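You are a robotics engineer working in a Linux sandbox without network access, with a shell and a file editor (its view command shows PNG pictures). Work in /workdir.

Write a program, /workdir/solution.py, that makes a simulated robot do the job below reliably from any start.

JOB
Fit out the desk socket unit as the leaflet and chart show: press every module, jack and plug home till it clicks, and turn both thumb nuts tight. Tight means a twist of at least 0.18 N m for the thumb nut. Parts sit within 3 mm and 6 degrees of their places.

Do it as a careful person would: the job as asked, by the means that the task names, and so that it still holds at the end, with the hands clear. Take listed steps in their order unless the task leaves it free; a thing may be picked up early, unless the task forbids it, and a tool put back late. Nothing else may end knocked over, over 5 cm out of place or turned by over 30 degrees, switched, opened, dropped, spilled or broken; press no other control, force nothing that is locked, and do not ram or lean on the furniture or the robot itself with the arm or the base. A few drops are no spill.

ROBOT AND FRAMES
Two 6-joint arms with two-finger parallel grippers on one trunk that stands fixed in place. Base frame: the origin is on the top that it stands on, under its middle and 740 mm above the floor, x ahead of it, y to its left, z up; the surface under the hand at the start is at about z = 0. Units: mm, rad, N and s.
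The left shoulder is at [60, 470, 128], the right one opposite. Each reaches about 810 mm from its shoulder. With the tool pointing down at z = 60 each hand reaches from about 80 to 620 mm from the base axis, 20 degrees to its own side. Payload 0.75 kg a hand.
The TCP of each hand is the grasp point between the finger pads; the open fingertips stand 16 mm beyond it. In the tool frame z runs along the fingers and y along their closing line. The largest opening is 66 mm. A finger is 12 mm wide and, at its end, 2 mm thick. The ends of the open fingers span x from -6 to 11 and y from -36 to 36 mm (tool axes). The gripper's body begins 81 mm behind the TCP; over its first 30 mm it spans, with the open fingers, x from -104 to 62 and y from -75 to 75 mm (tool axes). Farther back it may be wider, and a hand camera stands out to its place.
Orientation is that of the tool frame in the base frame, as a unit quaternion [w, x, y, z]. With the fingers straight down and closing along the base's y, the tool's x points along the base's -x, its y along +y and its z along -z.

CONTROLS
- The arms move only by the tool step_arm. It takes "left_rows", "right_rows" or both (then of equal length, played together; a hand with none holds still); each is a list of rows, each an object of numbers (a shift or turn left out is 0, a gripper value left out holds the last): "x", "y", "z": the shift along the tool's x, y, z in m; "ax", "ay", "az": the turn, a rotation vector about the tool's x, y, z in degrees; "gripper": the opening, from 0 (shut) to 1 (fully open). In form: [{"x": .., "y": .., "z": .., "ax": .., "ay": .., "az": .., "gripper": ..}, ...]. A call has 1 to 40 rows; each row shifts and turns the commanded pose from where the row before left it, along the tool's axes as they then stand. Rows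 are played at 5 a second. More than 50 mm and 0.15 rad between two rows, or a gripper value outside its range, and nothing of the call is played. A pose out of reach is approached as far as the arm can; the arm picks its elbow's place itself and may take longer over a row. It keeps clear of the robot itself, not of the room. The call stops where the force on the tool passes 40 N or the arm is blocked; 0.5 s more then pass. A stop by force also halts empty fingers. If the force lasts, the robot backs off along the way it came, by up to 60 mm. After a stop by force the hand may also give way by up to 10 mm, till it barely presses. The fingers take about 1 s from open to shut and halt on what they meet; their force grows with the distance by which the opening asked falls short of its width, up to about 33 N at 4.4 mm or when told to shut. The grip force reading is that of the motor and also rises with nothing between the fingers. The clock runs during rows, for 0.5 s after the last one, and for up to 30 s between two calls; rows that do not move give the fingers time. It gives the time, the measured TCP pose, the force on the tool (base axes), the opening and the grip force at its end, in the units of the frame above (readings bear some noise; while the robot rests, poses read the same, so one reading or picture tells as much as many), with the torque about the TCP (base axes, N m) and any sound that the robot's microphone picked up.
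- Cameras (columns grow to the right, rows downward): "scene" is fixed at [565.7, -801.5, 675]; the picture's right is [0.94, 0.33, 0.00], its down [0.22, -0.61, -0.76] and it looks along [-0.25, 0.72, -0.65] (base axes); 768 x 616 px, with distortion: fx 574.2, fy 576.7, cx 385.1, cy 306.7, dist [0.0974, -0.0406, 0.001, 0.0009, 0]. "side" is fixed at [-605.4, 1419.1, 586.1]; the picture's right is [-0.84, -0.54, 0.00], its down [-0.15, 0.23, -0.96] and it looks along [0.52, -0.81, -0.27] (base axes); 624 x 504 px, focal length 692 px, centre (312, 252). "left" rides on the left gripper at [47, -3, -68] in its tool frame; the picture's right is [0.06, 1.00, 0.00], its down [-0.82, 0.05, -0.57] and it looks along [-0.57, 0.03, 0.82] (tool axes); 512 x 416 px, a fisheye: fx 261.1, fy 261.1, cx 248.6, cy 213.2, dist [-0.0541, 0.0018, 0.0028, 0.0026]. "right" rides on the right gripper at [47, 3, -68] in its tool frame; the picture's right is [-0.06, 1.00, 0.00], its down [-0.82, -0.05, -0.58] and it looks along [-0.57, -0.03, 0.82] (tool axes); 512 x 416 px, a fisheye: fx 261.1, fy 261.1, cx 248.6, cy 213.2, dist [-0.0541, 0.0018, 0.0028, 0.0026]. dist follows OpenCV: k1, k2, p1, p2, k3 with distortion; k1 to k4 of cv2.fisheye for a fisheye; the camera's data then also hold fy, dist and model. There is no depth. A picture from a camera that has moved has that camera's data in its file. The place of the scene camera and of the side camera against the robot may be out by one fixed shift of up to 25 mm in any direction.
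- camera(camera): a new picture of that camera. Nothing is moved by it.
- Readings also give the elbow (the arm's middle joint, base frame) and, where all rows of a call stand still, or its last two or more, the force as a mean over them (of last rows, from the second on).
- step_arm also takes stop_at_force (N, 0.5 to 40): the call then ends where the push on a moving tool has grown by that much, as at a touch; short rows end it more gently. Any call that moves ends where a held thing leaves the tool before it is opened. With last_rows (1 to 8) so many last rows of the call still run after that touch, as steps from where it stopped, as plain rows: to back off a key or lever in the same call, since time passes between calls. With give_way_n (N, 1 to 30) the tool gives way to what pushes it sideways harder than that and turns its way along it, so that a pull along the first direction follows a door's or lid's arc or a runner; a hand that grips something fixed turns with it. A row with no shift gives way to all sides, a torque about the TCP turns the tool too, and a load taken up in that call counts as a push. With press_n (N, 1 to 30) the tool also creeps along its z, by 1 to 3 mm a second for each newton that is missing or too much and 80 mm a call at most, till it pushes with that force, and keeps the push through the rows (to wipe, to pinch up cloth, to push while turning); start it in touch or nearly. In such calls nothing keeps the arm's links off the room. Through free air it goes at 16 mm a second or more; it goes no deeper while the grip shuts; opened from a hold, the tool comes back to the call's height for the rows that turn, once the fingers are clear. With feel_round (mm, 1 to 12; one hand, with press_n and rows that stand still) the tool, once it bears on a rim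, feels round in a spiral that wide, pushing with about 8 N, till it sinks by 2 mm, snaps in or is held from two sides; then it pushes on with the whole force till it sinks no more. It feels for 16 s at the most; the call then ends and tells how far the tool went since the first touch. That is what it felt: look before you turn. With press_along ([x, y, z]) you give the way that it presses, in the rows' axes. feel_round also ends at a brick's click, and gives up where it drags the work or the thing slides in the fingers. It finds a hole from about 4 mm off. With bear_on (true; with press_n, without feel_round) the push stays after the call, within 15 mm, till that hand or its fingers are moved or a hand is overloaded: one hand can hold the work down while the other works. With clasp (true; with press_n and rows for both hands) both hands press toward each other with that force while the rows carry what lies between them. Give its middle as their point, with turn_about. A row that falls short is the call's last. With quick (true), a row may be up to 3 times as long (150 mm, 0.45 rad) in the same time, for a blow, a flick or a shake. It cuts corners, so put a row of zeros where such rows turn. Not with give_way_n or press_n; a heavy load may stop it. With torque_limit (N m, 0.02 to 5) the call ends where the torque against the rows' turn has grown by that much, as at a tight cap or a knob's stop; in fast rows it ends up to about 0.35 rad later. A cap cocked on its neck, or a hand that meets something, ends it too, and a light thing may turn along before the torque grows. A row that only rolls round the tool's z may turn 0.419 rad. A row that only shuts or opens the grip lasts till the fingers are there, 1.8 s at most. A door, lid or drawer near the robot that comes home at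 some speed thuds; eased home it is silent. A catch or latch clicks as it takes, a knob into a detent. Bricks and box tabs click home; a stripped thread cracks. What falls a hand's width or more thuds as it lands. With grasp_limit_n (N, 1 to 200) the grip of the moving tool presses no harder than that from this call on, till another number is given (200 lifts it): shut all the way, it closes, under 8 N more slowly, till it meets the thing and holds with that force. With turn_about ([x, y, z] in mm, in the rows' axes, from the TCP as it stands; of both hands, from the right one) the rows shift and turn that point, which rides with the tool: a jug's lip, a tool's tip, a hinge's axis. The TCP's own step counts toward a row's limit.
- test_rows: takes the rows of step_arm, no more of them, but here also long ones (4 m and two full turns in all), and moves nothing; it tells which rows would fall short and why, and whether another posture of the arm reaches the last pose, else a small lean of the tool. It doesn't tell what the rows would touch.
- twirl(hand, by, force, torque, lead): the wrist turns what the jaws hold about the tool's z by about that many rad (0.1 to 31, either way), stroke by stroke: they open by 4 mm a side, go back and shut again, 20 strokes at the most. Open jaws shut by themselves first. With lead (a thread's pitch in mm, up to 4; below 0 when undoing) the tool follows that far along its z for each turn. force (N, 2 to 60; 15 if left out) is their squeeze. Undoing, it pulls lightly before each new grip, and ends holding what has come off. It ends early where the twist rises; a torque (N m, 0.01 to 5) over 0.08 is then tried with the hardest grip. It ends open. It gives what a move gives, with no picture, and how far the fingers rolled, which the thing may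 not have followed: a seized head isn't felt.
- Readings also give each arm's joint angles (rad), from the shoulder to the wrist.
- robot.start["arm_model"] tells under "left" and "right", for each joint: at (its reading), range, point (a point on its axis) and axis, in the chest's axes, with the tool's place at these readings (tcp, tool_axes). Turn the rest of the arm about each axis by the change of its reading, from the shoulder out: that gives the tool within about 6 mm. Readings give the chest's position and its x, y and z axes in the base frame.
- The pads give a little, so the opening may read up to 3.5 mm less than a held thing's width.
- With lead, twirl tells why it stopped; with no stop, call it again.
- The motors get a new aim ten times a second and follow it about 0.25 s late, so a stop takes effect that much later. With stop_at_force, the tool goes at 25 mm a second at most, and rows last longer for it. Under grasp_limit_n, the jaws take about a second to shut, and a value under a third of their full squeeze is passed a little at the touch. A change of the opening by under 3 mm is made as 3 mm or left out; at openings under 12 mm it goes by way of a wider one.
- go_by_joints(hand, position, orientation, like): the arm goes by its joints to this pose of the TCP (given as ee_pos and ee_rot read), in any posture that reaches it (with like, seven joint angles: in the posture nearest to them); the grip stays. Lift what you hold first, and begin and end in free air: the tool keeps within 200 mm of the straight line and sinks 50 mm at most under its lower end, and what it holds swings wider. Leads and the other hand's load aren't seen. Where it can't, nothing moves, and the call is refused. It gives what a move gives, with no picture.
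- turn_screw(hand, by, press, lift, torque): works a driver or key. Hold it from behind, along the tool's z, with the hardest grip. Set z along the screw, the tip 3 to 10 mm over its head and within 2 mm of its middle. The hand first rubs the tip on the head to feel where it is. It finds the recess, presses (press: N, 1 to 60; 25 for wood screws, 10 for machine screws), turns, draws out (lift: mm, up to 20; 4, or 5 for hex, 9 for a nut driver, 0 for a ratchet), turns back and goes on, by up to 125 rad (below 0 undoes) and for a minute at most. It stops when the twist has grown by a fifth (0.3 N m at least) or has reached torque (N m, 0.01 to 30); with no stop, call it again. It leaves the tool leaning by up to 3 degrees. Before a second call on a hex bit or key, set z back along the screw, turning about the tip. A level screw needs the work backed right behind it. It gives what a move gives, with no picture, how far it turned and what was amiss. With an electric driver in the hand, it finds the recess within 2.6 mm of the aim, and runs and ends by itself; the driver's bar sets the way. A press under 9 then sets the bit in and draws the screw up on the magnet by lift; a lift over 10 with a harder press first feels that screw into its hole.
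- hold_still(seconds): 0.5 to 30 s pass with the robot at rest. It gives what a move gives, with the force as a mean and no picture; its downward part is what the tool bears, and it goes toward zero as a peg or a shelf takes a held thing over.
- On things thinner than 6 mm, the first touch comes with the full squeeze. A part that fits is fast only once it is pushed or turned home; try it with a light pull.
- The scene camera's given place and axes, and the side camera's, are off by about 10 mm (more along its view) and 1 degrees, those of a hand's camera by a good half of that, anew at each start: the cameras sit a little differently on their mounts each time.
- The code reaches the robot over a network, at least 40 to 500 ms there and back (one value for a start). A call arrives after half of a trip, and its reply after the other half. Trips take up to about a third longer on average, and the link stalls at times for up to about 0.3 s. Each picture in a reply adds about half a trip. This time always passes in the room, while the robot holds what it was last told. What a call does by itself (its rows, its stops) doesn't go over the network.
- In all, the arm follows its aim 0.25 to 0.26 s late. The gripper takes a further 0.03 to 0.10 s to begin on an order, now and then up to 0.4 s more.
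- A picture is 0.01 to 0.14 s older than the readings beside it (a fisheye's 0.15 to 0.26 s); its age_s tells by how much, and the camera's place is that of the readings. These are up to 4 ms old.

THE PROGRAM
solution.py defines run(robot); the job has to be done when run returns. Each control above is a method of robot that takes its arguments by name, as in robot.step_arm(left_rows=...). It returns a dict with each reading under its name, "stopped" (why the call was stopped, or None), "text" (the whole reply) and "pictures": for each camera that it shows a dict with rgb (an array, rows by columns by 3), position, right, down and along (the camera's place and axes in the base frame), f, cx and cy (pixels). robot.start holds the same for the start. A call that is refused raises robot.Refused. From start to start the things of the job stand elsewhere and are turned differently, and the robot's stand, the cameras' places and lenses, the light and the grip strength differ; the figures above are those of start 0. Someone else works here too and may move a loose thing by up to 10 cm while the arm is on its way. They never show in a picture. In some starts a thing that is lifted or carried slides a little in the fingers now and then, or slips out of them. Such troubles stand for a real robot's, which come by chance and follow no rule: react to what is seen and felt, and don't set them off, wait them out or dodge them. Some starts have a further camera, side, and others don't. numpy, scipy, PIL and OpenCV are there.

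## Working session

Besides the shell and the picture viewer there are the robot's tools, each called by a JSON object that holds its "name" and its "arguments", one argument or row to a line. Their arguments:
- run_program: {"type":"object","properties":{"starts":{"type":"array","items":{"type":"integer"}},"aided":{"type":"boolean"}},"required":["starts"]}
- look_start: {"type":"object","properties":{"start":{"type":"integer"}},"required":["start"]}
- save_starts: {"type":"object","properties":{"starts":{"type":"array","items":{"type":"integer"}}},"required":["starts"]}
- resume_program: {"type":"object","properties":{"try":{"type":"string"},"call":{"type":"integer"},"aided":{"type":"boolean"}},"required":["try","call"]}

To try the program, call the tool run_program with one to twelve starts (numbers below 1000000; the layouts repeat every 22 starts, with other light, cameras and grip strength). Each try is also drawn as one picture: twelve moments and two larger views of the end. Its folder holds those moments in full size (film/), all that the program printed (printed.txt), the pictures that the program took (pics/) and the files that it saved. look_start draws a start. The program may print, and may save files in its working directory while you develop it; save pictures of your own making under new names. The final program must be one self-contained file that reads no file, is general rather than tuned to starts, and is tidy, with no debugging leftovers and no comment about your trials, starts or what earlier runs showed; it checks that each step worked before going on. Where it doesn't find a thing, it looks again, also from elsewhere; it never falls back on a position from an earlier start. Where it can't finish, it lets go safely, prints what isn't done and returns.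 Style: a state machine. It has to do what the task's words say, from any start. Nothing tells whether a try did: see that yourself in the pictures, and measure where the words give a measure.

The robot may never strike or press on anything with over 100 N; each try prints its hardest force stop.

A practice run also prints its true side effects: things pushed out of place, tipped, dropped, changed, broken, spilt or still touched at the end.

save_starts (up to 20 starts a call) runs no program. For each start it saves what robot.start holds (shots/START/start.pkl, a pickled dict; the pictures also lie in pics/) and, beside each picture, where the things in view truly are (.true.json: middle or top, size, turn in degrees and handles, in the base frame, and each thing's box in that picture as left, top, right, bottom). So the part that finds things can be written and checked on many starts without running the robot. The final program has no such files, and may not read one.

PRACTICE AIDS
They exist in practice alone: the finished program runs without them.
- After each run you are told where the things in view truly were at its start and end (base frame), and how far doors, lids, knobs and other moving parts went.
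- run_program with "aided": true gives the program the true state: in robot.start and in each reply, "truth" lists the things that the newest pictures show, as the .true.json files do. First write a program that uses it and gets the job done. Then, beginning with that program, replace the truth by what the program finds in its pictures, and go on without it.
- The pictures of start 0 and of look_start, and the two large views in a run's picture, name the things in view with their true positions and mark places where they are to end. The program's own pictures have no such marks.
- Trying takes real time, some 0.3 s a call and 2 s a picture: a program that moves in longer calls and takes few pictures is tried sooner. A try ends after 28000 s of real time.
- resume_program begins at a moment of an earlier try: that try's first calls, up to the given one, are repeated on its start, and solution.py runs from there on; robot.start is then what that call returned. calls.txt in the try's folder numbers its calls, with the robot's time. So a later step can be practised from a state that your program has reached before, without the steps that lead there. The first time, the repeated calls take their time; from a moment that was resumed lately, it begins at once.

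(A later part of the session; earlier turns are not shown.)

```bash
cd /workdir; cat src/g_move.py src/f_room.py src/e_parts.py
```

```text
# ---------------------------------------------------------------- getting about

ROOMY = 24


def park_pose(hand):
    return pose((270, 420 * SIDE[hand], 220), DOWN)


def arm_gaps(arm, q, hulls, blocks, enough=ROOMY):
    """The clearance of the hand and the forearm at each of many joint angles."""
    upper, forearm, tool = arm.geometry.rough_links(q)
    return np.minimum.reduce([clearance(hulls, tool, blocks, enough), clearance(FOREARM_HULLS, forearm, blocks, enough),
                              clearance(hulls, inv(upper) @ tool, UPPER_BLOCKS, enough)])


class Mover(Body):
    """Moves the arms round what is known of the room."""

    def __init__(self, robot, room):
        super().__init__(robot)
        self.room = room

    def other(self, arm):
        return next(a for a in self.arms.values() if a is not arm)

    def hulls(self, arm, width=None):
        hulls = gripper_hulls(arm.width, arm.width if width is None else width)
        return hulls + shape_hulls(arm.load.shape, arm.grasp, 1.0) if arm.load else hulls

    def blocks(self, arm):
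        """All that is in an arm's way: the other arm too, and the height of a thing that was moved unseen."""
        other = self.other(arm)
        upper, forearm, _ = other.geometry.rough_links(other.q)
        more = [(UPPER_BOXES, upper, 10), (FOREARM_BOXES, forearm, 10), (gripper_boxes(other.width), other.tool, 3), slab(42)]
        if other.load:
            more.append((other.load.shape.boxes, other.tool @ other.grasp, 0))
        return self.room.blocks(more=more)

    def routes(self, arm, goal):
        """Ways to the goal, from the direct one to those that go high and round."""
        def rise(T, height):
            lift = height - T[2, 3]
            stops = arm.geometry.rough_joints(shifted(T, np.outer(np.arange(1, 5) / 4, EZ * max(lift, 0))))
            return list(stops[np.isfinite(strain(stops))]) if lift > 0 else []

        def withdrawal(T):
            stop = arm.geometry.rough_joints(T @ pose((0, 0, -45)))
            return ([stop], T @ pose((0, 0, -45))) if np.isfinite(strain(stop)) else ([], T)

        here, there, end = arm.tool, goal, arm.joints(goal)
        yield [end]
        for height in (90, 125, 170, 230):
            yield rise(here, height) + rise(there, height)[::-1] + [end]
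        (out, here), (into, there) = withdrawal(here), withdrawal(there)
        middles = [[]] + [[arm.joints(pose((x, y * SIDE[arm.hand], 260), DOWN))] for x, y in ((300, 200), (300, 420), (230, 100))]
        for middle, height in itertools.product(middles, (150, 240)):
            yield out + rise(here, height) + middle + rise(there, height)[::-1] + into + [end]

    def route(self, arm, goal, width=None):
        """The rows' joint angles for the first way that is clear, or else for the clearest."""
        hulls, blocks, best = self.hulls(arm, width), self.blocks(arm), (-np.inf, None, None)
        for stops in self.routes(arm, goal):
            way = arm.through(stops)
            gaps = arm_gaps(arm, way, hulls, blocks)
            along = np.r_[0, np.cumsum(norm(np.diff(forward(arm.hand, way)[:, :3, 3], axis=0), axis=1))]
            wanted = np.minimum(15, np.minimum(gaps[0] + 0.12 * along, gaps[-1] + 0.12 * (along[-1] - along)) - 1)
            merit = (gaps - wanted).min()
            if merit > best[0]:
                best = merit, way, gaps
            if merit >= 0:
                break
        _, way, gaps = best
        if gaps[-1] < -1 or gaps.min() < min(gaps[0] - 2, gaps[-1] - 2, 3):
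            raise Trouble("no clear way")
        return arm.paced(way, gaps)

    def travel(self, arm, goal, width=None):
        self.follow({arm: self.route(arm, goal, width)}, None if width is None else {arm: width}, slow=False)

    def slide(self, arm, goal, step=7.0):
        self.follow({arm: arm.line(arm.tool, goal, step)})

    def hover(self, arm, goal, point, tolerance):
        """Slide to a pose, and again till a point that rides with the tool is within a tolerance (mm) of its place."""
        for _ in range(4):
            self.slide(arm, goal, 3)
            if norm((apply(arm.tool, point) - apply(goal, point)) * (1, 1, 0.6)) < tolerance:
                break

    def withdraw(self, arm, distance, way=None):
        """Go straight back, or along a given way, gently at first and as far as the arm reaches."""
        marks = np.r_[np.arange(3, min(distance, 10), 3), np.linspace(min(distance, 14), distance, 1 + int(distance // 14))]
        poses = shifted(arm.tool, np.outer(marks, -arm.tool[:3, 2] if way is None else way))
        count = np.isfinite(strain(arm.geometry.rough_joints(poses))).cumprod().sum()
        if count:
            self.follow({arm: [arm.joints(T) for T in poses[:count]]})

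    def park(self, arm):
        if norm(arm.tool[:3, 3] - park_pose(arm.hand)[:3, 3]) > 40:
            self.travel(arm, park_pose(arm.hand))

    def grip(self, widths, squeeze=200):
        if not self.play({arm: [arm.command] * 4 for arm in widths}, widths, grasp_limit_n=squeeze):
            raise Trouble(f"the fingers were stopped: {self.stopped}")

    def vantage(self, arm, target, distance, taken=(), slant_cost=1.0):
        """A tool pose from which the hand's camera sees a point well, unlike the views already taken, and its cost."""
        slants = [(0, 0)] + [(rad(slant), azimuth) for slant in (15, 30, 45) for azimuth in circle_steps(30)]
        R = np.concatenate([rot_z(azimuth) @ rot_y(slant) @ DOWN @ rot_z(circle_steps(30)) for slant, azimuth in slants])
        places = target - R[:, :, 2] * distance
        tools = pose(places, R @ rot_x(rad(-10))) @ inv(arm.geometry.eye)
        q = arm.geometry.rough_joints(tools)
        cost = strain(q) + slant_cost * (angle_to(R[:, :, 2], -EZ) / 25) ** 2 + 0.1 * np.nan_to_num(np.abs(q - arm.q)).sum(1)
        for view in taken:
            cost += 3 * np.exp(-(angle_to(-R[:, :, 2], unit(view.T[:3, 3] - target)) / 25) ** 2)
            cost += 2 * np.exp(-(np.nan_to_num((q - view.q) * (1, 1, 1, 1.5, 1.5, 0.8)) ** 2).sum(1)) * (view.hand == arm.hand)
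        best = np.argsort(cost)[:80]
        best = best[np.isfinite(cost[best])]
        best = best[arm_gaps(arm, q[best], self.hulls(arm, OPENING), self.room.blocks(more=[slab(45)])) > 12]
        return (tools[best[0]], cost[best[0]]) if len(best) else (None, np.inf)


# ---------------------------------------------------------------- clearance between solids

class Hulls:
    """Convex pieces that move together, each given by eight corners, with a margin to keep round each."""

    def __init__(self, corners, margins):
        self.corners, self.margins = corners, np.broadcast_to(margins, len(corners))
        cube = corners.reshape(-1, 2, 2, 2, 3)
        faces = [np.take(cube, side, axis) for axis in (1, 2, 3) for side in (0, 1)]
        self.normals = unit(np.stack([np.cross(f[:, 1, 1] - f[:, 0, 0], f[:, 1, 0] - f[:, 0, 1]) for f in faces], 1))
        self.edges = unit(np.stack([(faces[k + 1] - faces[k]).sum((1, 2)) for k in (0, 2, 4)], 1))
        self.centres = corners.mean(1)
        self.radii = norm(corners - self.centres[:, None], axis=2).max(1) + self.margins

    def __add__(self, other):
        return Hulls(np.concatenate([self.corners, other.corners]), np.r_[self.margins, other.margins])


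class Blocks:
    """Boxes that stand in the way, from a list of (boxes, pose, margin)."""

    def __init__(self, groups):
        self.back = np.concatenate([inv(T @ pose(boxes.mean(1))) for boxes, T, _ in groups])
        self.half = np.concatenate([(boxes[:, 1] - boxes[:, 0]) / 2 for boxes, _, _ in groups])
        self.margins = np.concatenate([np.broadcast_to(margin, len(boxes)) for boxes, _, margin in groups])


def box_distance(local, half):
    return norm(np.maximum(np.abs(local) - half, 0), axis=-1)


def clearance(hulls, poses, blocks, enough):
    """For each pose of the hulls, the least gap to the blocks (negative when they overlap), up to enough."""
    out = np.full(len(poses), float(enough))
    for first in range(0, len(poses), 40):
        T = poses[first:first + 40]
        centres = hulls.centres @ T[:, :3, :3].transpose(0, 2, 1) + T[:, None, :3, 3]
        middle = centres.mean((0, 1))
        span = (norm(centres - middle, axis=2) + hulls.radii).max()
        near = np.flatnonzero(box_distance(apply(blocks.back, middle), blocks.half) - blocks.margins < span + enough)
        local = (centres @ blocks.back[near, :3, :3].reshape(-1, 3).T).reshape(centres.shape[:2] + (-1, 3)) + blocks.back[near, :3, 3]
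        n, p, b = np.nonzero(box_distance(local, blocks.half[near]) - blocks.margins[near] - hulls.radii[:, None] < enough)
        b = near[b]
        M = blocks.back[b] @ T[n]
        R = M[:, :3, :3].transpose(0, 2, 1)
        across = np.cross((hulls.edges[p] @ R)[:, :, None], np.eye(3)).reshape(-1, 9, 3)
        axes = np.concatenate([np.broadcast_to(np.eye(3), R.shape), hulls.normals[p] @ R, unit(across + 1e-6)], 1)
        along = (hulls.corners[p] @ R + M[:, None, :3, 3]) @ axes.transpose(0, 2, 1)
        gaps = (np.maximum(along.min(1), -along.max(1)) - (np.abs(axes) @ blocks.half[b][:, :, None])[..., 0]).max(1)
        np.minimum.at(out, first + n, gaps - hulls.margins[p] - blocks.margins[b])
    return out


def gripper_hulls(*widths, body_margin=5):
    fingers = finger_corners(widths, (TIP[2], 2, -15, -31, -55, -81))
    return Hulls(np.concatenate([fingers, box_corners(BODY_BOXES)]), np.r_[(0, 0, 0.3, 1, 2) * 2, np.full(len(BODY_BOXES), body_margin)])


def gripper_boxes(*widths):
    fingers = finger_corners(widths, (TIP[2], 11, 7, 2, -7, -18, -31, -45, -62, -81))
    return np.concatenate([np.stack([fingers.min(1), fingers.max(1)], 1), BODY_BOXES])


def shape_hulls(shape, T, margin=0.0):
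    return Hulls(apply(T, box_corners(shape.boxes)), margin)


UPPER_BOXES = np.array([[(-22, -32, -25), (22, 32, 322)], [(-22, -32, 278), (80, 32, 322)]], float)
FOREARM_BOXES = np.array([[(-28, -34, -20), (28, 34, 200)], [(-38, -38, 200), (38, 38, 325)]], float)
FOREARM_HULLS = Hulls(box_corners(FOREARM_BOXES), 8)
UPPER_BLOCKS = Blocks([(UPPER_BOXES, pose(), 12)])


def round_boxes(radius, z0, z1):
    """Boxes that together cover an upright cylinder."""
    return np.array([[(-radius * u, -radius * v, z0), (radius * u, radius * v, z1)] for u, v in ((1, 0.45), (0.8, 0.8), (0.45, 1))])


def slab(top):
    return np.array([[(-2000, -2000, -500), (2000, 2000, top)]], float), pose(), 0


TRUNK = [(solid_shape(np.concatenate([round_boxes(53, 0, 48), round_boxes(35, 48, 108)])), pose()),
         (solid_shape(round_boxes(30, 0, 600)), pose((0, 0, 90), rot_y(rad(-18))))]
TRUNK += [(solid_shape(np.concatenate([round_boxes(107, 0, 10), round_boxes(73, 10, 85), round_boxes(58, 85, 160),
                                       [[(-200, -55, 0), (-70, 55, 75)]]])), pose(shoulder(hand) * (1, 1, 0))) for hand in HANDS]


class Room:
    """What is known of the table: the unit, the furniture round it and the things of the job."""

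    def __init__(self, things):
        self.unit, self.things = pose((320, 0, 0)), things
        self.furniture, self.table_tints = [], {}
        self.unexplored = [(np.array([[(-50, -620, 0), (700, 620, 88)], [(480, -450, 0), (700, 480, 130)],
                                      [(530, -450, 0), (700, 480, 210)]], float), pose(), 0)]

    def placed(self, without=()):
        """The things whose place is known and that no hand holds."""
        return [t for t in self.things if t.pose is not None and t not in without]

    def shapes(self, without=()):
        return [(UNIT, self.unit)] + TRUNK + self.furniture + [(t.shape, t.pose) for t in self.placed(without)]

    def blocks(self, without=(), more=()):
        return Blocks(self.unexplored + [(shape.boxes, T, 0) for shape, T in self.shapes(without)] + list(more))

    def seats(self, thing):
        """The poses in which a thing is in its place."""
        return self.unit @ pose(thing.seat, rot_z(circle_steps(360 / thing.turns)))

    def seat_near(self, thing, T):
        return min(self.seats(thing), key=lambda seat: norm(seat - T))


# ---------------------------------------------------------------- the job's things

def tipped(axis, degrees):
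    return rot(axis, rad(degrees))


UPRIGHT, OVERTURNED = np.eye(3), tipped(0, 180)
FLAT = (tipped(1, 90), tipped(0, 90), OVERTURNED)


class Kind:
    """What things of one sort share.

    rests are the ways that they can lie, the usual one first, and relays what it costs to set them down so, by the rest's number.
    sites are where the fingers take them: (height, closing axis, width, how far the tips pass the axis, cost).
    depth is how far they go in, and straddle the opening with which the fingertips press on them."""

    def __init__(self, rests, relays, sites, depth, straddle=0.0):
        self.rests, self.relays, self.sites, self.depth, self.straddle = rests, relays, sites, depth, straddle
        self.grasps = None


def both_ways(height, widths, beyond, costs=(0, 0)):
    return [(height, axis, width, beyond, cost) for axis, width, cost in zip((EX, EY), widths, costs)]


MODULE = Kind((UPRIGHT, tipped(0, 86), tipped(1, 86), OVERTURNED), {0: 0, 1: 2, 2: 2},
              both_ways(38.5, (46.8, 46.8), 4) + both_ways(12, (42.7, 42.7), 4, (1, 1)), 30, 34)
JACK = Kind((tipped(1, 84), tipped(0, 82), UPRIGHT, OVERTURNED), {0: 0, 1: 0.5, 2: 2},
            both_ways(24.3, (17.8, 20.7), 3.8, (0.3, 0)) + both_ways(6.5, (13.9, 15.6), 3.5) + [(14.4, EZ, 28.8, 3.5, 1)], 18, 14)
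FRAME = Kind((UPRIGHT,), {}, [], 24)
NUT = Kind((UPRIGHT, tipped(0, 90)), {0: 0}, [(8.5, EY, 24.7, 4, 0)], 6.5)
PLUG = Kind((UPRIGHT, tipped(1, 48), tipped(1, 135), tipped(0, 70), OVERTURNED), {0: 4},
            both_ways(28.5, (5.8, 23.6), 4, (0, 0.7)) + both_ways(19.2, (35.7, 35.7), 2, (3, 3)), 15.8)
CHARGER = Kind(FLAT, {0: 0, 1: 0.5}, both_ways(51, (22.6, 35.8), 5) + both_ways(29, (22.6, 35.8), 4.5), 19.5)
STICK = Kind(FLAT, {0: 0}, both_ways(36, (9, 18), 2) + both_ways(17, (9, 18), 2, (0.2, 0.2)), 9)
RECEIVER = Kind(FLAT, {0: 0}, both_ways(25, (8, 15.8), 1.8, (1, 1)) + both_ways(20.5, (8, 15.8), 1.8) + both_ways(14, (8, 15.8), 1.8, (0.2, 0.2))
                + [(4, EY, 11.5, 1.8, 0.3), (15.5, EZ, 31, 1.8, 1)], 10)
DONGLE = Kind(FLAT, {0: 0}, both_ways(52, (12, 28), 3, (0.3, 0.3)) + both_ways(27, (12, 28), 3), 9)


class Thing:
    """One loose part, with its step of the leaflet, its seat in the unit's axes and the part that takes it.

    turns is how often it looks alike in a full turn about its z, and slot its pose when it stands in the rack."""

    def __init__(self, name, step, kind, shape, colour, seat, host=None, turns=2, slot=None):
        self.name, self.step, self.kind, self.shape, self.colour = name, step, kind, shape, colour
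        self.seat, self.host, self.turns, self.slot = np.array(seat, float), host, turns, slot
        self.heights = np.arange(-NUT_TRAVEL if kind is NUT else 0, kind.depth, 1.3)
        self.mishaps, self.efforts, self.presses, self.searches, self.offered = [], 0, 0, 0, False
        self.lose(None)

    def resting(self, R):
        """Its pose when it lies in the way R with its middle over the origin."""
        return pose(np.r_[-(R @ self.shape.middle)[:2], -(self.shape.corners @ R[2]).min()], R)

    @property
    def middle(self):
        return apply(self.pose, self.shape.middle)

    def lose(self, where):
        self.pose, self.merit, self.last_seen, self.examined = None, 0.0, where, set()
        self.entered, self.clicked, self.home = False, False, False


def make_things():
    """The parts in the places that the chart gives them; the front is towards the robot."""
    modules = (("switch", "rocker", "black"), ("white socket", "socket", "white"), ("red socket", "socket", "red"),
               ("charging module", "usb", "grey"), ("black carrier", "carrier", "black"), ("white carrier", "carrier", "white"),
               ("blank module", "blank", "grey"))
    bays = {number: Thing(name, 1, MODULE, module_shape(face), colour, (0, bay_y(number), HOUSING_TOP - 30), turns=4 if face == "blank" else 2)
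            for number, (name, face, colour) in enumerate(modules, 1)}
    front, back = -11.5, 11.5

    def plugged(name, step, kind, shape, colour, host, x=0.0, **options):
        top = host.seat[2] + host.shape.hi[2]
        return Thing(name, step, kind, shape, colour, (x, host.seat[1], top - kind.depth), host, **options)

    jacks = [plugged(colour + " jack", 2, JACK, jack_shape(port), colour, bays[number], x) for colour, port, number, x in
             (("purple", (4.8, 14.5), 5, back), ("green", (6.0,), 5, front), ("yellow", (11, 12), 6, back), ("orange", (11, 12), 6, front))]
    frame = Thing("top frame", 3, FRAME, frame_shape(), None, (0, 0, HOUSING_TOP))
    nuts = [Thing(hand + " thumb nut", 4, NUT, nut_shape(), "yellow", (0, STUD_Y * SIDE[hand], STUD_TOP - NUT.depth), turns=12) for hand in HANDS]
    return list(bays.values()) + jacks + [frame] + nuts + [
        plugged("safety plug", 5, PLUG, plug_shape(), "yellow", bays[3]),
        plugged("charger", 5, CHARGER, charger_shape(), "black", bays[2]),
        plugged("receiver", 6, RECEIVER, dongle_shape((4.3, 11.5, 10), (8, 15.8, 31), 2), "white", bays[4], front),
        plugged("memory stick", 6, STICK, dongle_shape((4.3, 11.5, 9), (9, 18, 49), 2), "red", bays[4], back, slot=pose((RACK_X, 20, 15))),
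        plugged("video dongle", 6, DONGLE, dongle_shape((4.2, 14, 9), (12, 28, 69), 2), "black", jacks[0], back, slot=pose((RACK_X, -80, 15)))]
```

```bash
cd /workdir; cat src/i_plan.py src/h_survey.py
```

```text
# ---------------------------------------------------------------- planning how a thing gets to its place

SLACKS = ((8.0, 0.0), (4.5, 0.3), (2.2, 1.3))
PASS_SLACK, PASS_COST, RELAY_COST = 6.0, 3.0, 3.0
STEEPEST = 32
SKEWS = (-28, -14, 14, 28)
SIGHT_LINE = np.array([-44.5, 0, 78.5])


def tool_at(tips, closing, approach):
    """The tool's pose with the middle of its fingertips at a point."""
    R = np.stack([np.cross(closing, approach), closing, approach], -1)
    return pose(tips - R @ TIP, R)


def crowding(gaps):
    return np.where(gaps > -2.5, 3 * np.exp(-np.maximum(gaps, -3) / 1.3), np.inf)


class Grasps:
    """All the ways to hold a kind of thing, as poses of the tool in the thing's axes."""

    def __init__(self, shape, sites):
        found = []
        for height, axis, width, beyond, cost in sites:
            ways = [exp_rot(axis * angle) @ (EX if axis is EZ else -EZ) for angle in circle_steps(15)]
            tools = np.array([tool_at(EZ * height + way * beyond, axis * side, way) for way in ways for side in (1, -1)])
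            rest = shape.boxes[(shape.boxes[:, 0, 2] > height) | (shape.boxes[:, 1, 2] < height)]
            if len(rest) and axis is not EZ:
                tools = tools[clearance(gripper_hulls(width), tools, Blocks([(rest, pose(), 0)]), 3) > 0.8]
            found += [(T, EZ * height, width, cost) for T in tools]
        self.tools, self.points, self.widths, self.costs = map(np.array, zip(*found))
        self.takers = np.flatnonzero(angle_to(self.tools[:, :3, 2], -EZ) < STEEPEST)
        self.passes = self.passing(self.tools, self.widths)

    def passing(self, tools, widths):
        """What it costs to hand the thing from each of some grasps to each of those that can put it in."""
        costs = np.full((len(tools), len(self.takers)), np.inf)
        hulls = {width: gripper_hulls(width, width + 2 * PASS_SLACK, body_margin=16) for width in set(widths)}
        for column, k in enumerate(self.takers):
            boxes = gripper_boxes(self.widths[k], self.widths[k] + 2 * PASS_SLACK)
            blocks = Blocks([(boxes, self.tools[k], 16.0 * (np.arange(len(boxes)) >= len(boxes) - len(BODY_BOXES)))])
            angles = angle_to(tools[:, :3, 2], self.tools[k, :3, 2])
            for width in hulls:
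                rows = np.flatnonzero((widths == width) & (angles > 70))
                gaps = clearance(hulls[width], tools[rows], blocks, 8)
                costs[rows, column] = np.where(gaps > 1, crowding(gaps - 2), np.inf) + ((angles[rows] - 110) / 70) ** 2
        return costs + PASS_COST + self.costs[self.takers]


def access(arm, tools, widths, blocks, lift, mishaps=()):
    """For tool poses at which the fingers take or leave a thing: the cost of each, and the opening to come or go with."""
    shape, tools = tools.shape[:-2], tools.reshape(-1, 4, 4)
    widths = np.broadcast_to(widths, shape).ravel()
    costs, openings, tilts = np.full(len(tools), np.inf), widths.copy(), angle_to(tools[:, :3, 2], -EZ)
    live = np.flatnonzero(tilts < 55)
    reach = [strain(arm.geometry.rough_joints(T)) for T in (tools[live], tools[live] @ pose((0, 0, -50)), shifted(tools[live], EZ * lift))]
    reach = reach[0] + 0.3 * (reach[1] + reach[2])
    live, reach = live[np.isfinite(reach)], reach[np.isfinite(reach)]
    for width in set(widths[live]):
        rows = live[widths[live] == width]
        for slack, price in SLACKS:
            opening = min(width + 2 * slack, OPENING)
            hulls = gripper_hulls(width, opening)
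            heights = ((tools[rows, 2, :3] @ hulls.corners.reshape(-1, 3).T) - np.repeat(hulls.margins, 8)).min(1) + tools[rows, 2, 3]
            rows, heights = rows[heights > 0], heights[heights > 0]
            gaps = clearance(hulls, tools[rows], blocks, 6)
            cost = price + crowding(gaps) + crowding(2 * heights)
            openings[rows[cost < costs[rows]]] = opening
            costs[rows] = np.minimum(costs[rows], cost)
            rows = rows[gaps < 3.5]
    costs[live] += reach + 0.5 * (tilts[live] / 30) ** 2
    for hand, T in mishaps:
        unlike = (norm(tools[:, :3, 3] - T[:3, 3], axis=1) / 20) ** 2 + (norm(tools[:, :3, :3] - T[:3, :3], axis=(1, 2)) / 0.5) ** 2
        costs += 1.5 * np.exp(-unlike) * (hand == arm.hand)
    return costs.reshape(shape), openings.reshape(shape)


def cheapest(costs):
    return np.unravel_index(np.argmin(costs), costs.shape)


def free_places(room, thing, blocks, middle, spread):
    """Poses in which a thing can be set down on the table round a point, and what each costs."""
    spots = level_shifts(180, 10, 480) + (290, 0, 0)
    local = (spots + EZ * 4) @ blocks.back[:, :3, :3].reshape(-1, 3).T
    free = box_distance(local.reshape(len(spots), -1, 3) + blocks.back[:, :3, 3], blocks.half).min(1)
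    rating = norm((spots - middle)[:, :2] / spread, axis=1) + 3 * np.exp(-(free - 0.6 * thing.shape.radius) / 14)
    chosen = []
    for spot in spots[np.argsort(rating)[:400]]:
        if len(chosen) < 6 and all(norm(spot - other) > 42 for other in chosen):
            chosen.append(spot)
    yaws = room.unit[:3, :3] @ rot_z(circle_steps(45))
    rests = [(thing.resting(thing.kind.rests[number] @ rot_z(flip)), cost) for number, cost in thing.kind.relays.items()
             for flip in circle_steps(180 if number or thing.kind.rests[0] is not UPRIGHT else 360)]
    places = np.concatenate([pose(spot, yaws) @ T for spot in chosen for T, _ in rests])
    costs = np.repeat([cost for _ in chosen for _, cost in rests], len(yaws))
    gaps = clearance(shape_hulls(thing.shape, pose()), places, blocks, 12)
    return places[gaps > 3], (costs + crowding((gaps - 3) / 2))[gaps > 3]


Pick = collections.namedtuple("Pick", "cost arm pose number tool opening")


class Plan:
    """What it costs to get a thing to its seat, or only aside, from each way of holding it in either hand.

    It may go straight in, pass from hand to hand in the air, or be set down and taken anew."""

    def __init__(self, mover, thing, aside=False):
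        kind, room = thing.kind, mover.room
        kind.grasps = grasps = kind.grasps or Grasps(thing.shape, kind.sites)
        self.mover, self.thing, self.grasps, self.aside = mover, thing, grasps, aside
        self.blocks, self.seats = room.blocks([thing]), room.seats(thing)
        if aside:
            side = math.copysign(1, thing.last_seen[1] if thing.pose is None else thing.middle[1])
            self.places, self.place_costs = free_places(room, thing, self.blocks, (250, 330 * side, 0), 150)
        else:
            self.places, self.place_costs = free_places(room, thing, self.blocks, (230, 0, 0), (150, 70))
        arms = list(mover.arms.values())
        inserts = {arm: self.insertions(arm, grasps.tools, grasps.widths)[0].min(0) for arm in arms}
        downs = {arm: self.reaches(arm, self.places, grasps.tools, grasps.widths)[0] for arm in arms}
        self.values, self.onward = inserts, self.place_costs
        for _ in range(4):
            if not aside:
                takes = [(downs[arm] + grasps.costs + self.values[arm]).min(1, initial=np.inf) for arm in arms]
                self.onward = self.place_costs + RELAY_COST + np.minimum(*takes)
            self.values = {arm: np.minimum.reduce([inserts[arm], self.handovers(arm, grasps.passes).min(1),
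                                                   (downs[arm] + self.onward[:, None]).min(0, initial=np.inf)]) for arm in arms}

    def reaches(self, arm, poses, tools, widths):
        return access(arm, poses[:, None] @ tools, widths, self.blocks, 45, self.thing.mishaps)

    def insertions(self, arm, tools, widths):
        """What it costs to put the thing in with each of some grasps; a slender thing is not to be seen end on."""
        end_on = np.exp(-(angle_to(unit(apply(tools, SIGHT_LINE) - tools[:, :3, 3]), -EZ) / 17) ** 2) * (self.thing.kind not in (MODULE, NUT))
        tilts = angle_to(tools[:, :3, 2], -EZ)
        rows = np.flatnonzero((tilts < STEEPEST + 6) & (not self.aside))
        costs, openings = np.full((len(self.seats), len(tools)), np.inf), np.zeros((len(self.seats), len(tools)))
        costs[:, rows], openings[:, rows] = access(arm, shifted(self.seats, EZ * 1.5)[:, None] @ tools[rows], widths[rows], self.blocks,
                                                   self.thing.kind.depth + 30, self.thing.mishaps)
        return costs + 1.2 * (tilts / 30) ** 2 + 3 * end_on, openings

    def handovers(self, arm, passes):
        takers = self.grasps.takers
        spoilt = sum(2.0 * (hand == "pass") * (norm(self.grasps.tools[takers] - T, axis=(1, 2)) < 1) for hand, T in self.thing.mishaps)
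        return passes + self.values[self.mover.other(arm)][takers] + spoilt

    def pick(self, arms):
        """The best way to take the thing up. Where no square grasp will do, the fingers come askew and turn it as they shut."""
        poses, grasps, options = self.thing.pose @ pose(R=rot_z(circle_steps(360 / self.thing.turns))), self.grasps, []
        for skews in ((0,), SKEWS):
            for arm, skew in itertools.product(arms, skews):
                points = (poses[:, None] @ pose(grasps.points))[..., :3, 3]
                tools = pose(points, rot_z(rad(skew))) @ pose(-points) @ poses[:, None] @ grasps.tools
                costs, openings = access(arm, tools, grasps.widths + abs(skew) / 4, self.blocks, 45, self.thing.mishaps)
                costs += grasps.costs + self.values[arm] + 0.15 * norm((tools - arm.tool)[..., :3, :3], axis=(2, 3)) + abs(skew) / 6
                k = cheapest(costs)
                options.append(Pick(costs[k], arm, poses[k[0]], k[1], inv(poses[k[0]]) @ tools[k], openings[k]))
            best = min(options, key=lambda option: option.cost)
            if best.cost < 10:
                break
        return best

    def next_move(self, arm):
        """(cost, state, what that state needs) of the best move for an arm that holds the thing."""
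        tools, widths = inv(arm.grasp)[None], np.array([arm.held_width])
        inserts, releases = self.insertions(arm, tools, widths)
        passes = self.handovers(arm, self.grasps.passing(tools, widths))[0]
        options = [(inserts.min(), State.INSERT, (self.seats[inserts.argmin()], releases[inserts.argmin(), 0])),
                   (passes.min(), State.HAND_OVER, self.grasps.takers[passes.argmin()])]
        if len(self.places):
            downs, openings = self.reaches(arm, self.places, tools, widths)
            downs = downs[:, 0] + self.onward
            options.append((downs.min(), State.SET_DOWN, (self.places[downs.argmin()], openings[downs.argmin(), 0])))
        return min(options, key=lambda option: option[0])


def meeting(mover, giver, grasp, opening):
    """The pose in the air at which the other hand can best take the giver's load with a grasp."""
    taker = mover.other(giver)
    tools = {giver: inv(giver.grasp), taker: grasp}
    left, right = (tools[mover.arms[hand]] for hand in HANDS)
    across = unit(right[:3, 2] - left[:3, 2])
    ahead = unit(np.cross(across, 0.02 * left[:3, 0] - left[:3, 2] - right[:3, 2]))
    between = pose((left[:3, 3] + right[:3, 3]) / 2, np.stack([ahead, across, np.cross(ahead, across)], 1))
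    R = np.concatenate([rot_z(rad(yaw)) @ rot_x(rad(roll)) @ rot_y(circle_steps(24)) for yaw in (-30, -15, 0, 15, 30) for roll in (-20, 0, 20)])
    poses = np.concatenate([pose(place, R) for place in itertools.product((230, 280, 330), (-50, 0, 50), (150, 190, 230))]) @ inv(between)
    costs, joints = (poses[:, 2, 3] - 150) / 150, {}
    for arm, T in tools.items():
        joints[arm] = arm.geometry.rough_joints(poses @ T)
        costs += strain(joints[arm]) + 0.4 * strain(arm.geometry.rough_joints(poses @ T @ pose((0, 0, -70))))
        costs += 0.05 * np.nan_to_num(np.abs(joints[arm] - USUAL)).sum(1)
    best = np.argsort(costs)[:120]
    best, blocks = best[np.isfinite(costs[best])], mover.room.blocks(more=[slab(45)])
    for arm in tools:
        best = best[arm_gaps(arm, joints[arm][best], mover.hulls(arm, opening), blocks) > 15]
    if not len(best):
        raise Trouble("the hands cannot meet")
    return poses[best[0]]


# ---------------------------------------------------------------- getting to know the arms and the table

CALIBRATION_SIGHTS = ((-30, 150, 200), (-40, 60, 190), (-20, 170, 190), (-50, 0, 200), (-10, -40, 190), (-70, 120, 190))
SURVEY_POINTS = ((250, 40), (430, 40), (440, 250), (440, 470), (260, 470), (250, 260), (90, 290), (100, 100))
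PAD = TIP - 4 * EZ


def search_unit(view, T, reach):
    """Find the unit when it is up to reach (mm) from T. Its bays look alike, so a far search also tries one bay further."""
    def best(starts):
        return best_fit([view], UNIT, starts, firm(30, 6), reaches=(10, 7, 5, 3, 2), most=400)

    poses = turned(T, view.on_plane(view.centre, 30)[0], np.arange(-6, 7, 2))
    poses = [shifted(S, d + EZ * z) for d in level_shifts(reach + 15, 45) for z in ((-11, 0, 11) if reach > 20 else (0,)) for S in poses]
    fit = best(best_starts([view], UNIT, poses, level_shifts(min(reach, 24), 3), 5 + reach // 6, most=160, apart=8))
    return best([fit.T @ pose(EY * PITCH * k) for k in range(-2, 3)]) if reach > 30 else fit


def see_fingers(views, geometry):
    """The camera's pose against the fingers, from views with the same opening."""
    fingers, kept = finger_shape(views[0].opening), [(v.T, v.free) for v in views]
    for view in views:
        view.T, view.free = geometry.mount, view.unmasked
    fit = max((fit_shape(views, fingers, pose(shift), firm(4, 0.6), reaches=(9, 5, 3, 2), anchor=pose())
               for shift in ((0, 0, 0), (0, 0, 3), (0, 0, -3), (2, 0, 0), (-2, 0, 0), (0, 2, 0), (0, -2, 0))), key=lambda f: f.score)
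    for view, (T, free) in zip(views, kept):
        view.T, view.free = T, free
    return inv(fit.T) @ geometry.mount, fit.score


class Scout(Mover):
    """Learns the arms' errors from pictures of the unit, and finds out where things are."""

    def look(self, arm):
        view = super().look(arm)
        view.table = self.room.table_tints.get(arm.hand)
        return view

    def calibrate(self, arm, calibration, reach):
        """Look at the unit in several postures, and at the hand's own fingers."""
        room, side, views, good = self.room, SIDE[arm.hand], [], 0
        for x, y, distance in ((None, None, None),) + CALIBRATION_SIGHTS:
            goal = self.vantage(arm, apply(room.unit, (x, y * side, 30)), distance, views, 0.3)[0] if views else pose((270, 70 * side, 200), DOWN)
            if goal is None:
                continue
            self.travel(arm, goal, OPENING)
            views.append(self.look(arm))
            fit = search_unit(views[-1], room.unit, (reach, 24, 24, 12)[min(good, 3)])
            log("cal", arm.hand, "%.2f" % fit.score, difference(fit.T, room.unit)[:3])
            if fit.score > 0.5:
                calibration.add(views[-1], fit)
                calibration.solve(3)
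                room.unit, good = calibration.unit, good + 1
        if good < 4:
            raise Trouble("the unit is not to be seen")
        arm.geometry.eye, score = see_fingers(views[:3], arm.geometry)
        log("fingers %.2f" % score)
        calibration.solve()
        return views

    def survey(self):
        """Calibrate both arms and take pictures of the whole table."""
        room, views = self.room, []
        calibration = Calibration({hand: arm.geometry for hand, arm in self.arms.items()}, room.unit)
        for arm, reach in zip(self.arms.values(), (105, 45)):
            self.park(self.other(arm))
            views += self.calibrate(arm, calibration, reach)
            for x, y in SURVEY_POINTS:
                goal, _ = self.vantage(arm, np.array([x, y * SIDE[arm.hand], 0.0]), 235)
                if goal is not None:
                    self.travel(arm, goal, OPENING)
                    views.append(self.look(arm))
                    fit = fit_shape(views[-1:], UNIT, room.unit, firm(3, 0.7))
                    if fit.score > 0.5 and fit.seen > 60:
                        calibration.add(views[-1], fit)
                        calibration.solve()
                        room.unit = calibration.unit
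        return [self.registered(view) for view in views]

    def registered(self, view):
        """A wide view, set right by the calibration and by the unit in it."""
        geometry = self.arms[view.hand].geometry
        view.T, view.free = geometry.tool(view.q) @ geometry.eye, view.unmasked.copy()
        mask_own_fingers(view, geometry.eye, view.opening)
        fit = fit_shape([view], UNIT, self.room.unit, firm(1.5, 0.3), self.room.shapes()[1:])
        if fit.score > 0.5 and fit.seen > 60:
            view.T = self.room.unit @ inv(fit.T) @ view.T
        read_table(view, self.room)
        return view

    def glance(self, point, distance, taken, slant_cost=1.0):
        """A list with a picture of a point, unlike those taken, or an empty one if no hand gets there."""
        options = [(self.vantage(arm, point, distance, taken, slant_cost), arm) for arm in self.arms.values()]
        (goal, _), arm = min(options, key=lambda o: o[0][1] + norm(o[1].tool[:3, 3] - point) / 300)
        if goal is None:
            return []
        self.park(self.other(arm))
        self.travel(arm, goal, OPENING)
        return [self.registered(self.look(arm))]

    def seek(self, things, around, views=()):
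        """Look for things until they are sure: round a point, in the bays, then all over the table; closely where one may be."""
        room, views, neared = self.room, list(views), []
        bays = [apply(room.unit, (0, bay_y(k), 4)) for k in range(1, 8) if not any(t.home and t.seat[1] == bay_y(k) for t in room.things)]
        sights = [(bay, 175, 4.0) for bay in bays[::2]] + [(np.array([x, y * side, 0.0]), 200, 1.0) for x, y in SURVEY_POINTS for side in (1, -1)]
        if around is not None:
            around = around * (1, 1, 0)
            sights = [(around, 200, 1.0)] * 2 + sorted(sights, key=lambda sight: norm(sight[0] - around))
        while True:
            if len(views) > 1:
                find_things(views, things, room, False, bays)
            log("seek", len(views), [(t.name, round(t.merit, 2), None if t.pose is None else t.middle.round()) for t in things])
            things = [t for t in things if t.merit < SURE]
            fresh = [t for t in things if t.pose is not None and all(norm(t.middle - point) > 15 for point in neared)]
            things = [t for t in things if t in fresh or t.merit < CREDIBLE]
            if fresh:
                neared.append(fresh[0].middle)
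                for _ in range(2):
                    views += self.glance(neared[-1], 135, views[-1:], 0.7)
            elif things and sights:
                point, distance, slant_cost = sights.pop(0)
                views += self.glance(point, distance, views[-30:], slant_cost)
            else:
                return

    def seek_frame(self, frame):
        around = self.room.unit @ pose((FRAME_X, 0, 12))
        views = []
        for y in (200, 60, -60, -200):
            views += self.glance(apply(around, (-20, y, 0)), 230, views)
        for height in (0, -12):
            if frame.pose is None:
                find_frame(views, frame, self.room, shifted(around, EZ * height), 110, 24)

    def sight_lying(self, view, thing, reach):
        """Set a thing's pose right by a close view. Returns whether it is there, as far as the view can tell."""
        others = self.room.shapes([thing])
        starts = best_starts([view], thing.shape, turned(thing.pose, thing.middle, np.arange(-2, 3) * reach / 1.5), level_shifts(reach, 1.5), 2, others, 100, 2)
        known, fit = settle([view], thing, [thing.pose], others), settle([view], thing, starts or [thing.pose], others)
        fit = fit if fit.merit > known.merit + 0.03 else known
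        log("  lying %.2f %.2f" % (fit.merit, fit.score), difference(fit.T, thing.pose) * (1, 1, 1, 57, 57, 57))
        show(view, "lying", thing, fit.T)
        if fit.merit > LIKELY:
            thing.pose = fit.T
            return True
        return shown(view, apply(thing.pose, thing.shape.inner), others).mean() < 0.4

    def sight_load(self, arm, view):
        """Set right how a held thing sits in the fingers. Returns how far (mm) it is from where it was thought to be."""
        thing, R, pad = arm.load, view.tool[:3, :3], apply(view.tool, PAD)
        others, T, shape = self.room.shapes(), view.tool @ arm.grasp, thing.shape

        def fitted(start):
            fit = fit_shape([view], shape, start, firm((1.3, 0.35, 1.0), (0.7, 3, 0.7), R, pad - start[:3, 3]), others, (4, 3, 2), most=300)
            astray = box_distance(apply(inv(fit.T), pad + 2 * R[:, 2]) - shape.middle, (shape.hi - shape.lo) / 2)
            fit.merit = merit_of([view], thing, fit.T, others) - 0.03 * astray
            return fit

        best = fitted(T)
        for reach, turns, count in ((7.5, range(-24, 25, 6), 6), (15, range(-120, 121, 6), 20)):
            poses = [pose(pad, exp_rot(R[:, 1] * rad(turn))) @ pose(-pad) @ T for turn in turns]
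            starts = best_starts([view], shape, poses, level_shifts(reach, 1.5)[:, (0, 2, 1)] @ R.T, count, others, 100, 2)
            rival = max(map(fitted, starts), key=lambda fit: fit.merit)
            best = rival if rival.merit > best.merit + 0.025 + reach / 500 else best
            if best.score > 0.55:
                break
        log("  load %.2f %.2f" % (best.merit, best.score), (inv(view.tool) @ best.T - arm.grasp)[:3, 3], np.degrees(R.T @ difference(best.T, T)[3:]), arm.width)
        show(view, "load", arm.load, best.T)
        if best.score < 0.3:
            return 0.0
        arm.grasp = inv(view.tool) @ best.T
        return norm(apply(best.T, shape.corners) - apply(T, shape.corners), axis=1).max()

    def sight_place(self, view, point, others, host=None):
        """Set a close view right by what is fitted round a point of the unit. Returns how the arm misplaces that point's surroundings."""
        room = self.room
        origin = room.unit @ pose(point)
        fitted = [t for t in room.placed() if t.home]
        loose = [(t.shape, t.pose) for t in room.placed(fitted)] + others
        near = joined([(UNIT, inv(origin) @ room.unit)] + [(t.shape, inv(origin) @ t.pose) for t in fitted], 85)
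        starts = [origin] + best_starts([view], near, [origin], level_shifts(4, 1), 1, loose, 200)
        fit = best_fit([view], near, starts, firm((1.5, 1.5, 0.7), 0.25), loose, reaches=(5, 3, 2), anchor=origin)
        error = fit.T @ inv(origin) if fit.score > 0.3 else pose()
        log("  place %.2f %d" % (fit.score, fit.seen), (fit.T - origin)[:3, 3])
        if host:
            around = [(t.shape, error @ t.pose) for t in fitted if t is not host] + loose
            fit = fit_shape([view], host.shape, error @ host.pose, firm((0.5, 0.5, 0.3), (0.2, 0.2, 0.7)), around, (3, 2))
            error = fit.T @ inv(host.pose) if fit.score > 0.4 else error
            log("  host %.2f %d" % (fit.score, fit.seen), apply(error, origin[:3, 3]) - origin[:3, 3])
        view.T = inv(error) @ view.T
        return error

    def sight_seated(self, view, thing):
        """Set right the pose of a thing that is in its seat or over it. Returns the fit's merit and the arm's error there."""
        error = self.sight_place(view, thing.seat + EZ * thing.kind.depth, [], thing.host)
        seat, others = self.room.seat_near(thing, thing.pose), self.room.shapes([thing])
        fit = fit_in_hole([view], thing, seat, np.r_[(thing.pose - seat)[2, 3], thing.heights], others)
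        thing.pose = fit.T
        log("  seated %.2f %.2f" % (fit.merit, fit.score), difference(fit.T, seat) * (1, 1, 1, 57, 57, 57))
        show(view, "seated", thing, fit.T)
        return fit.merit, error
```

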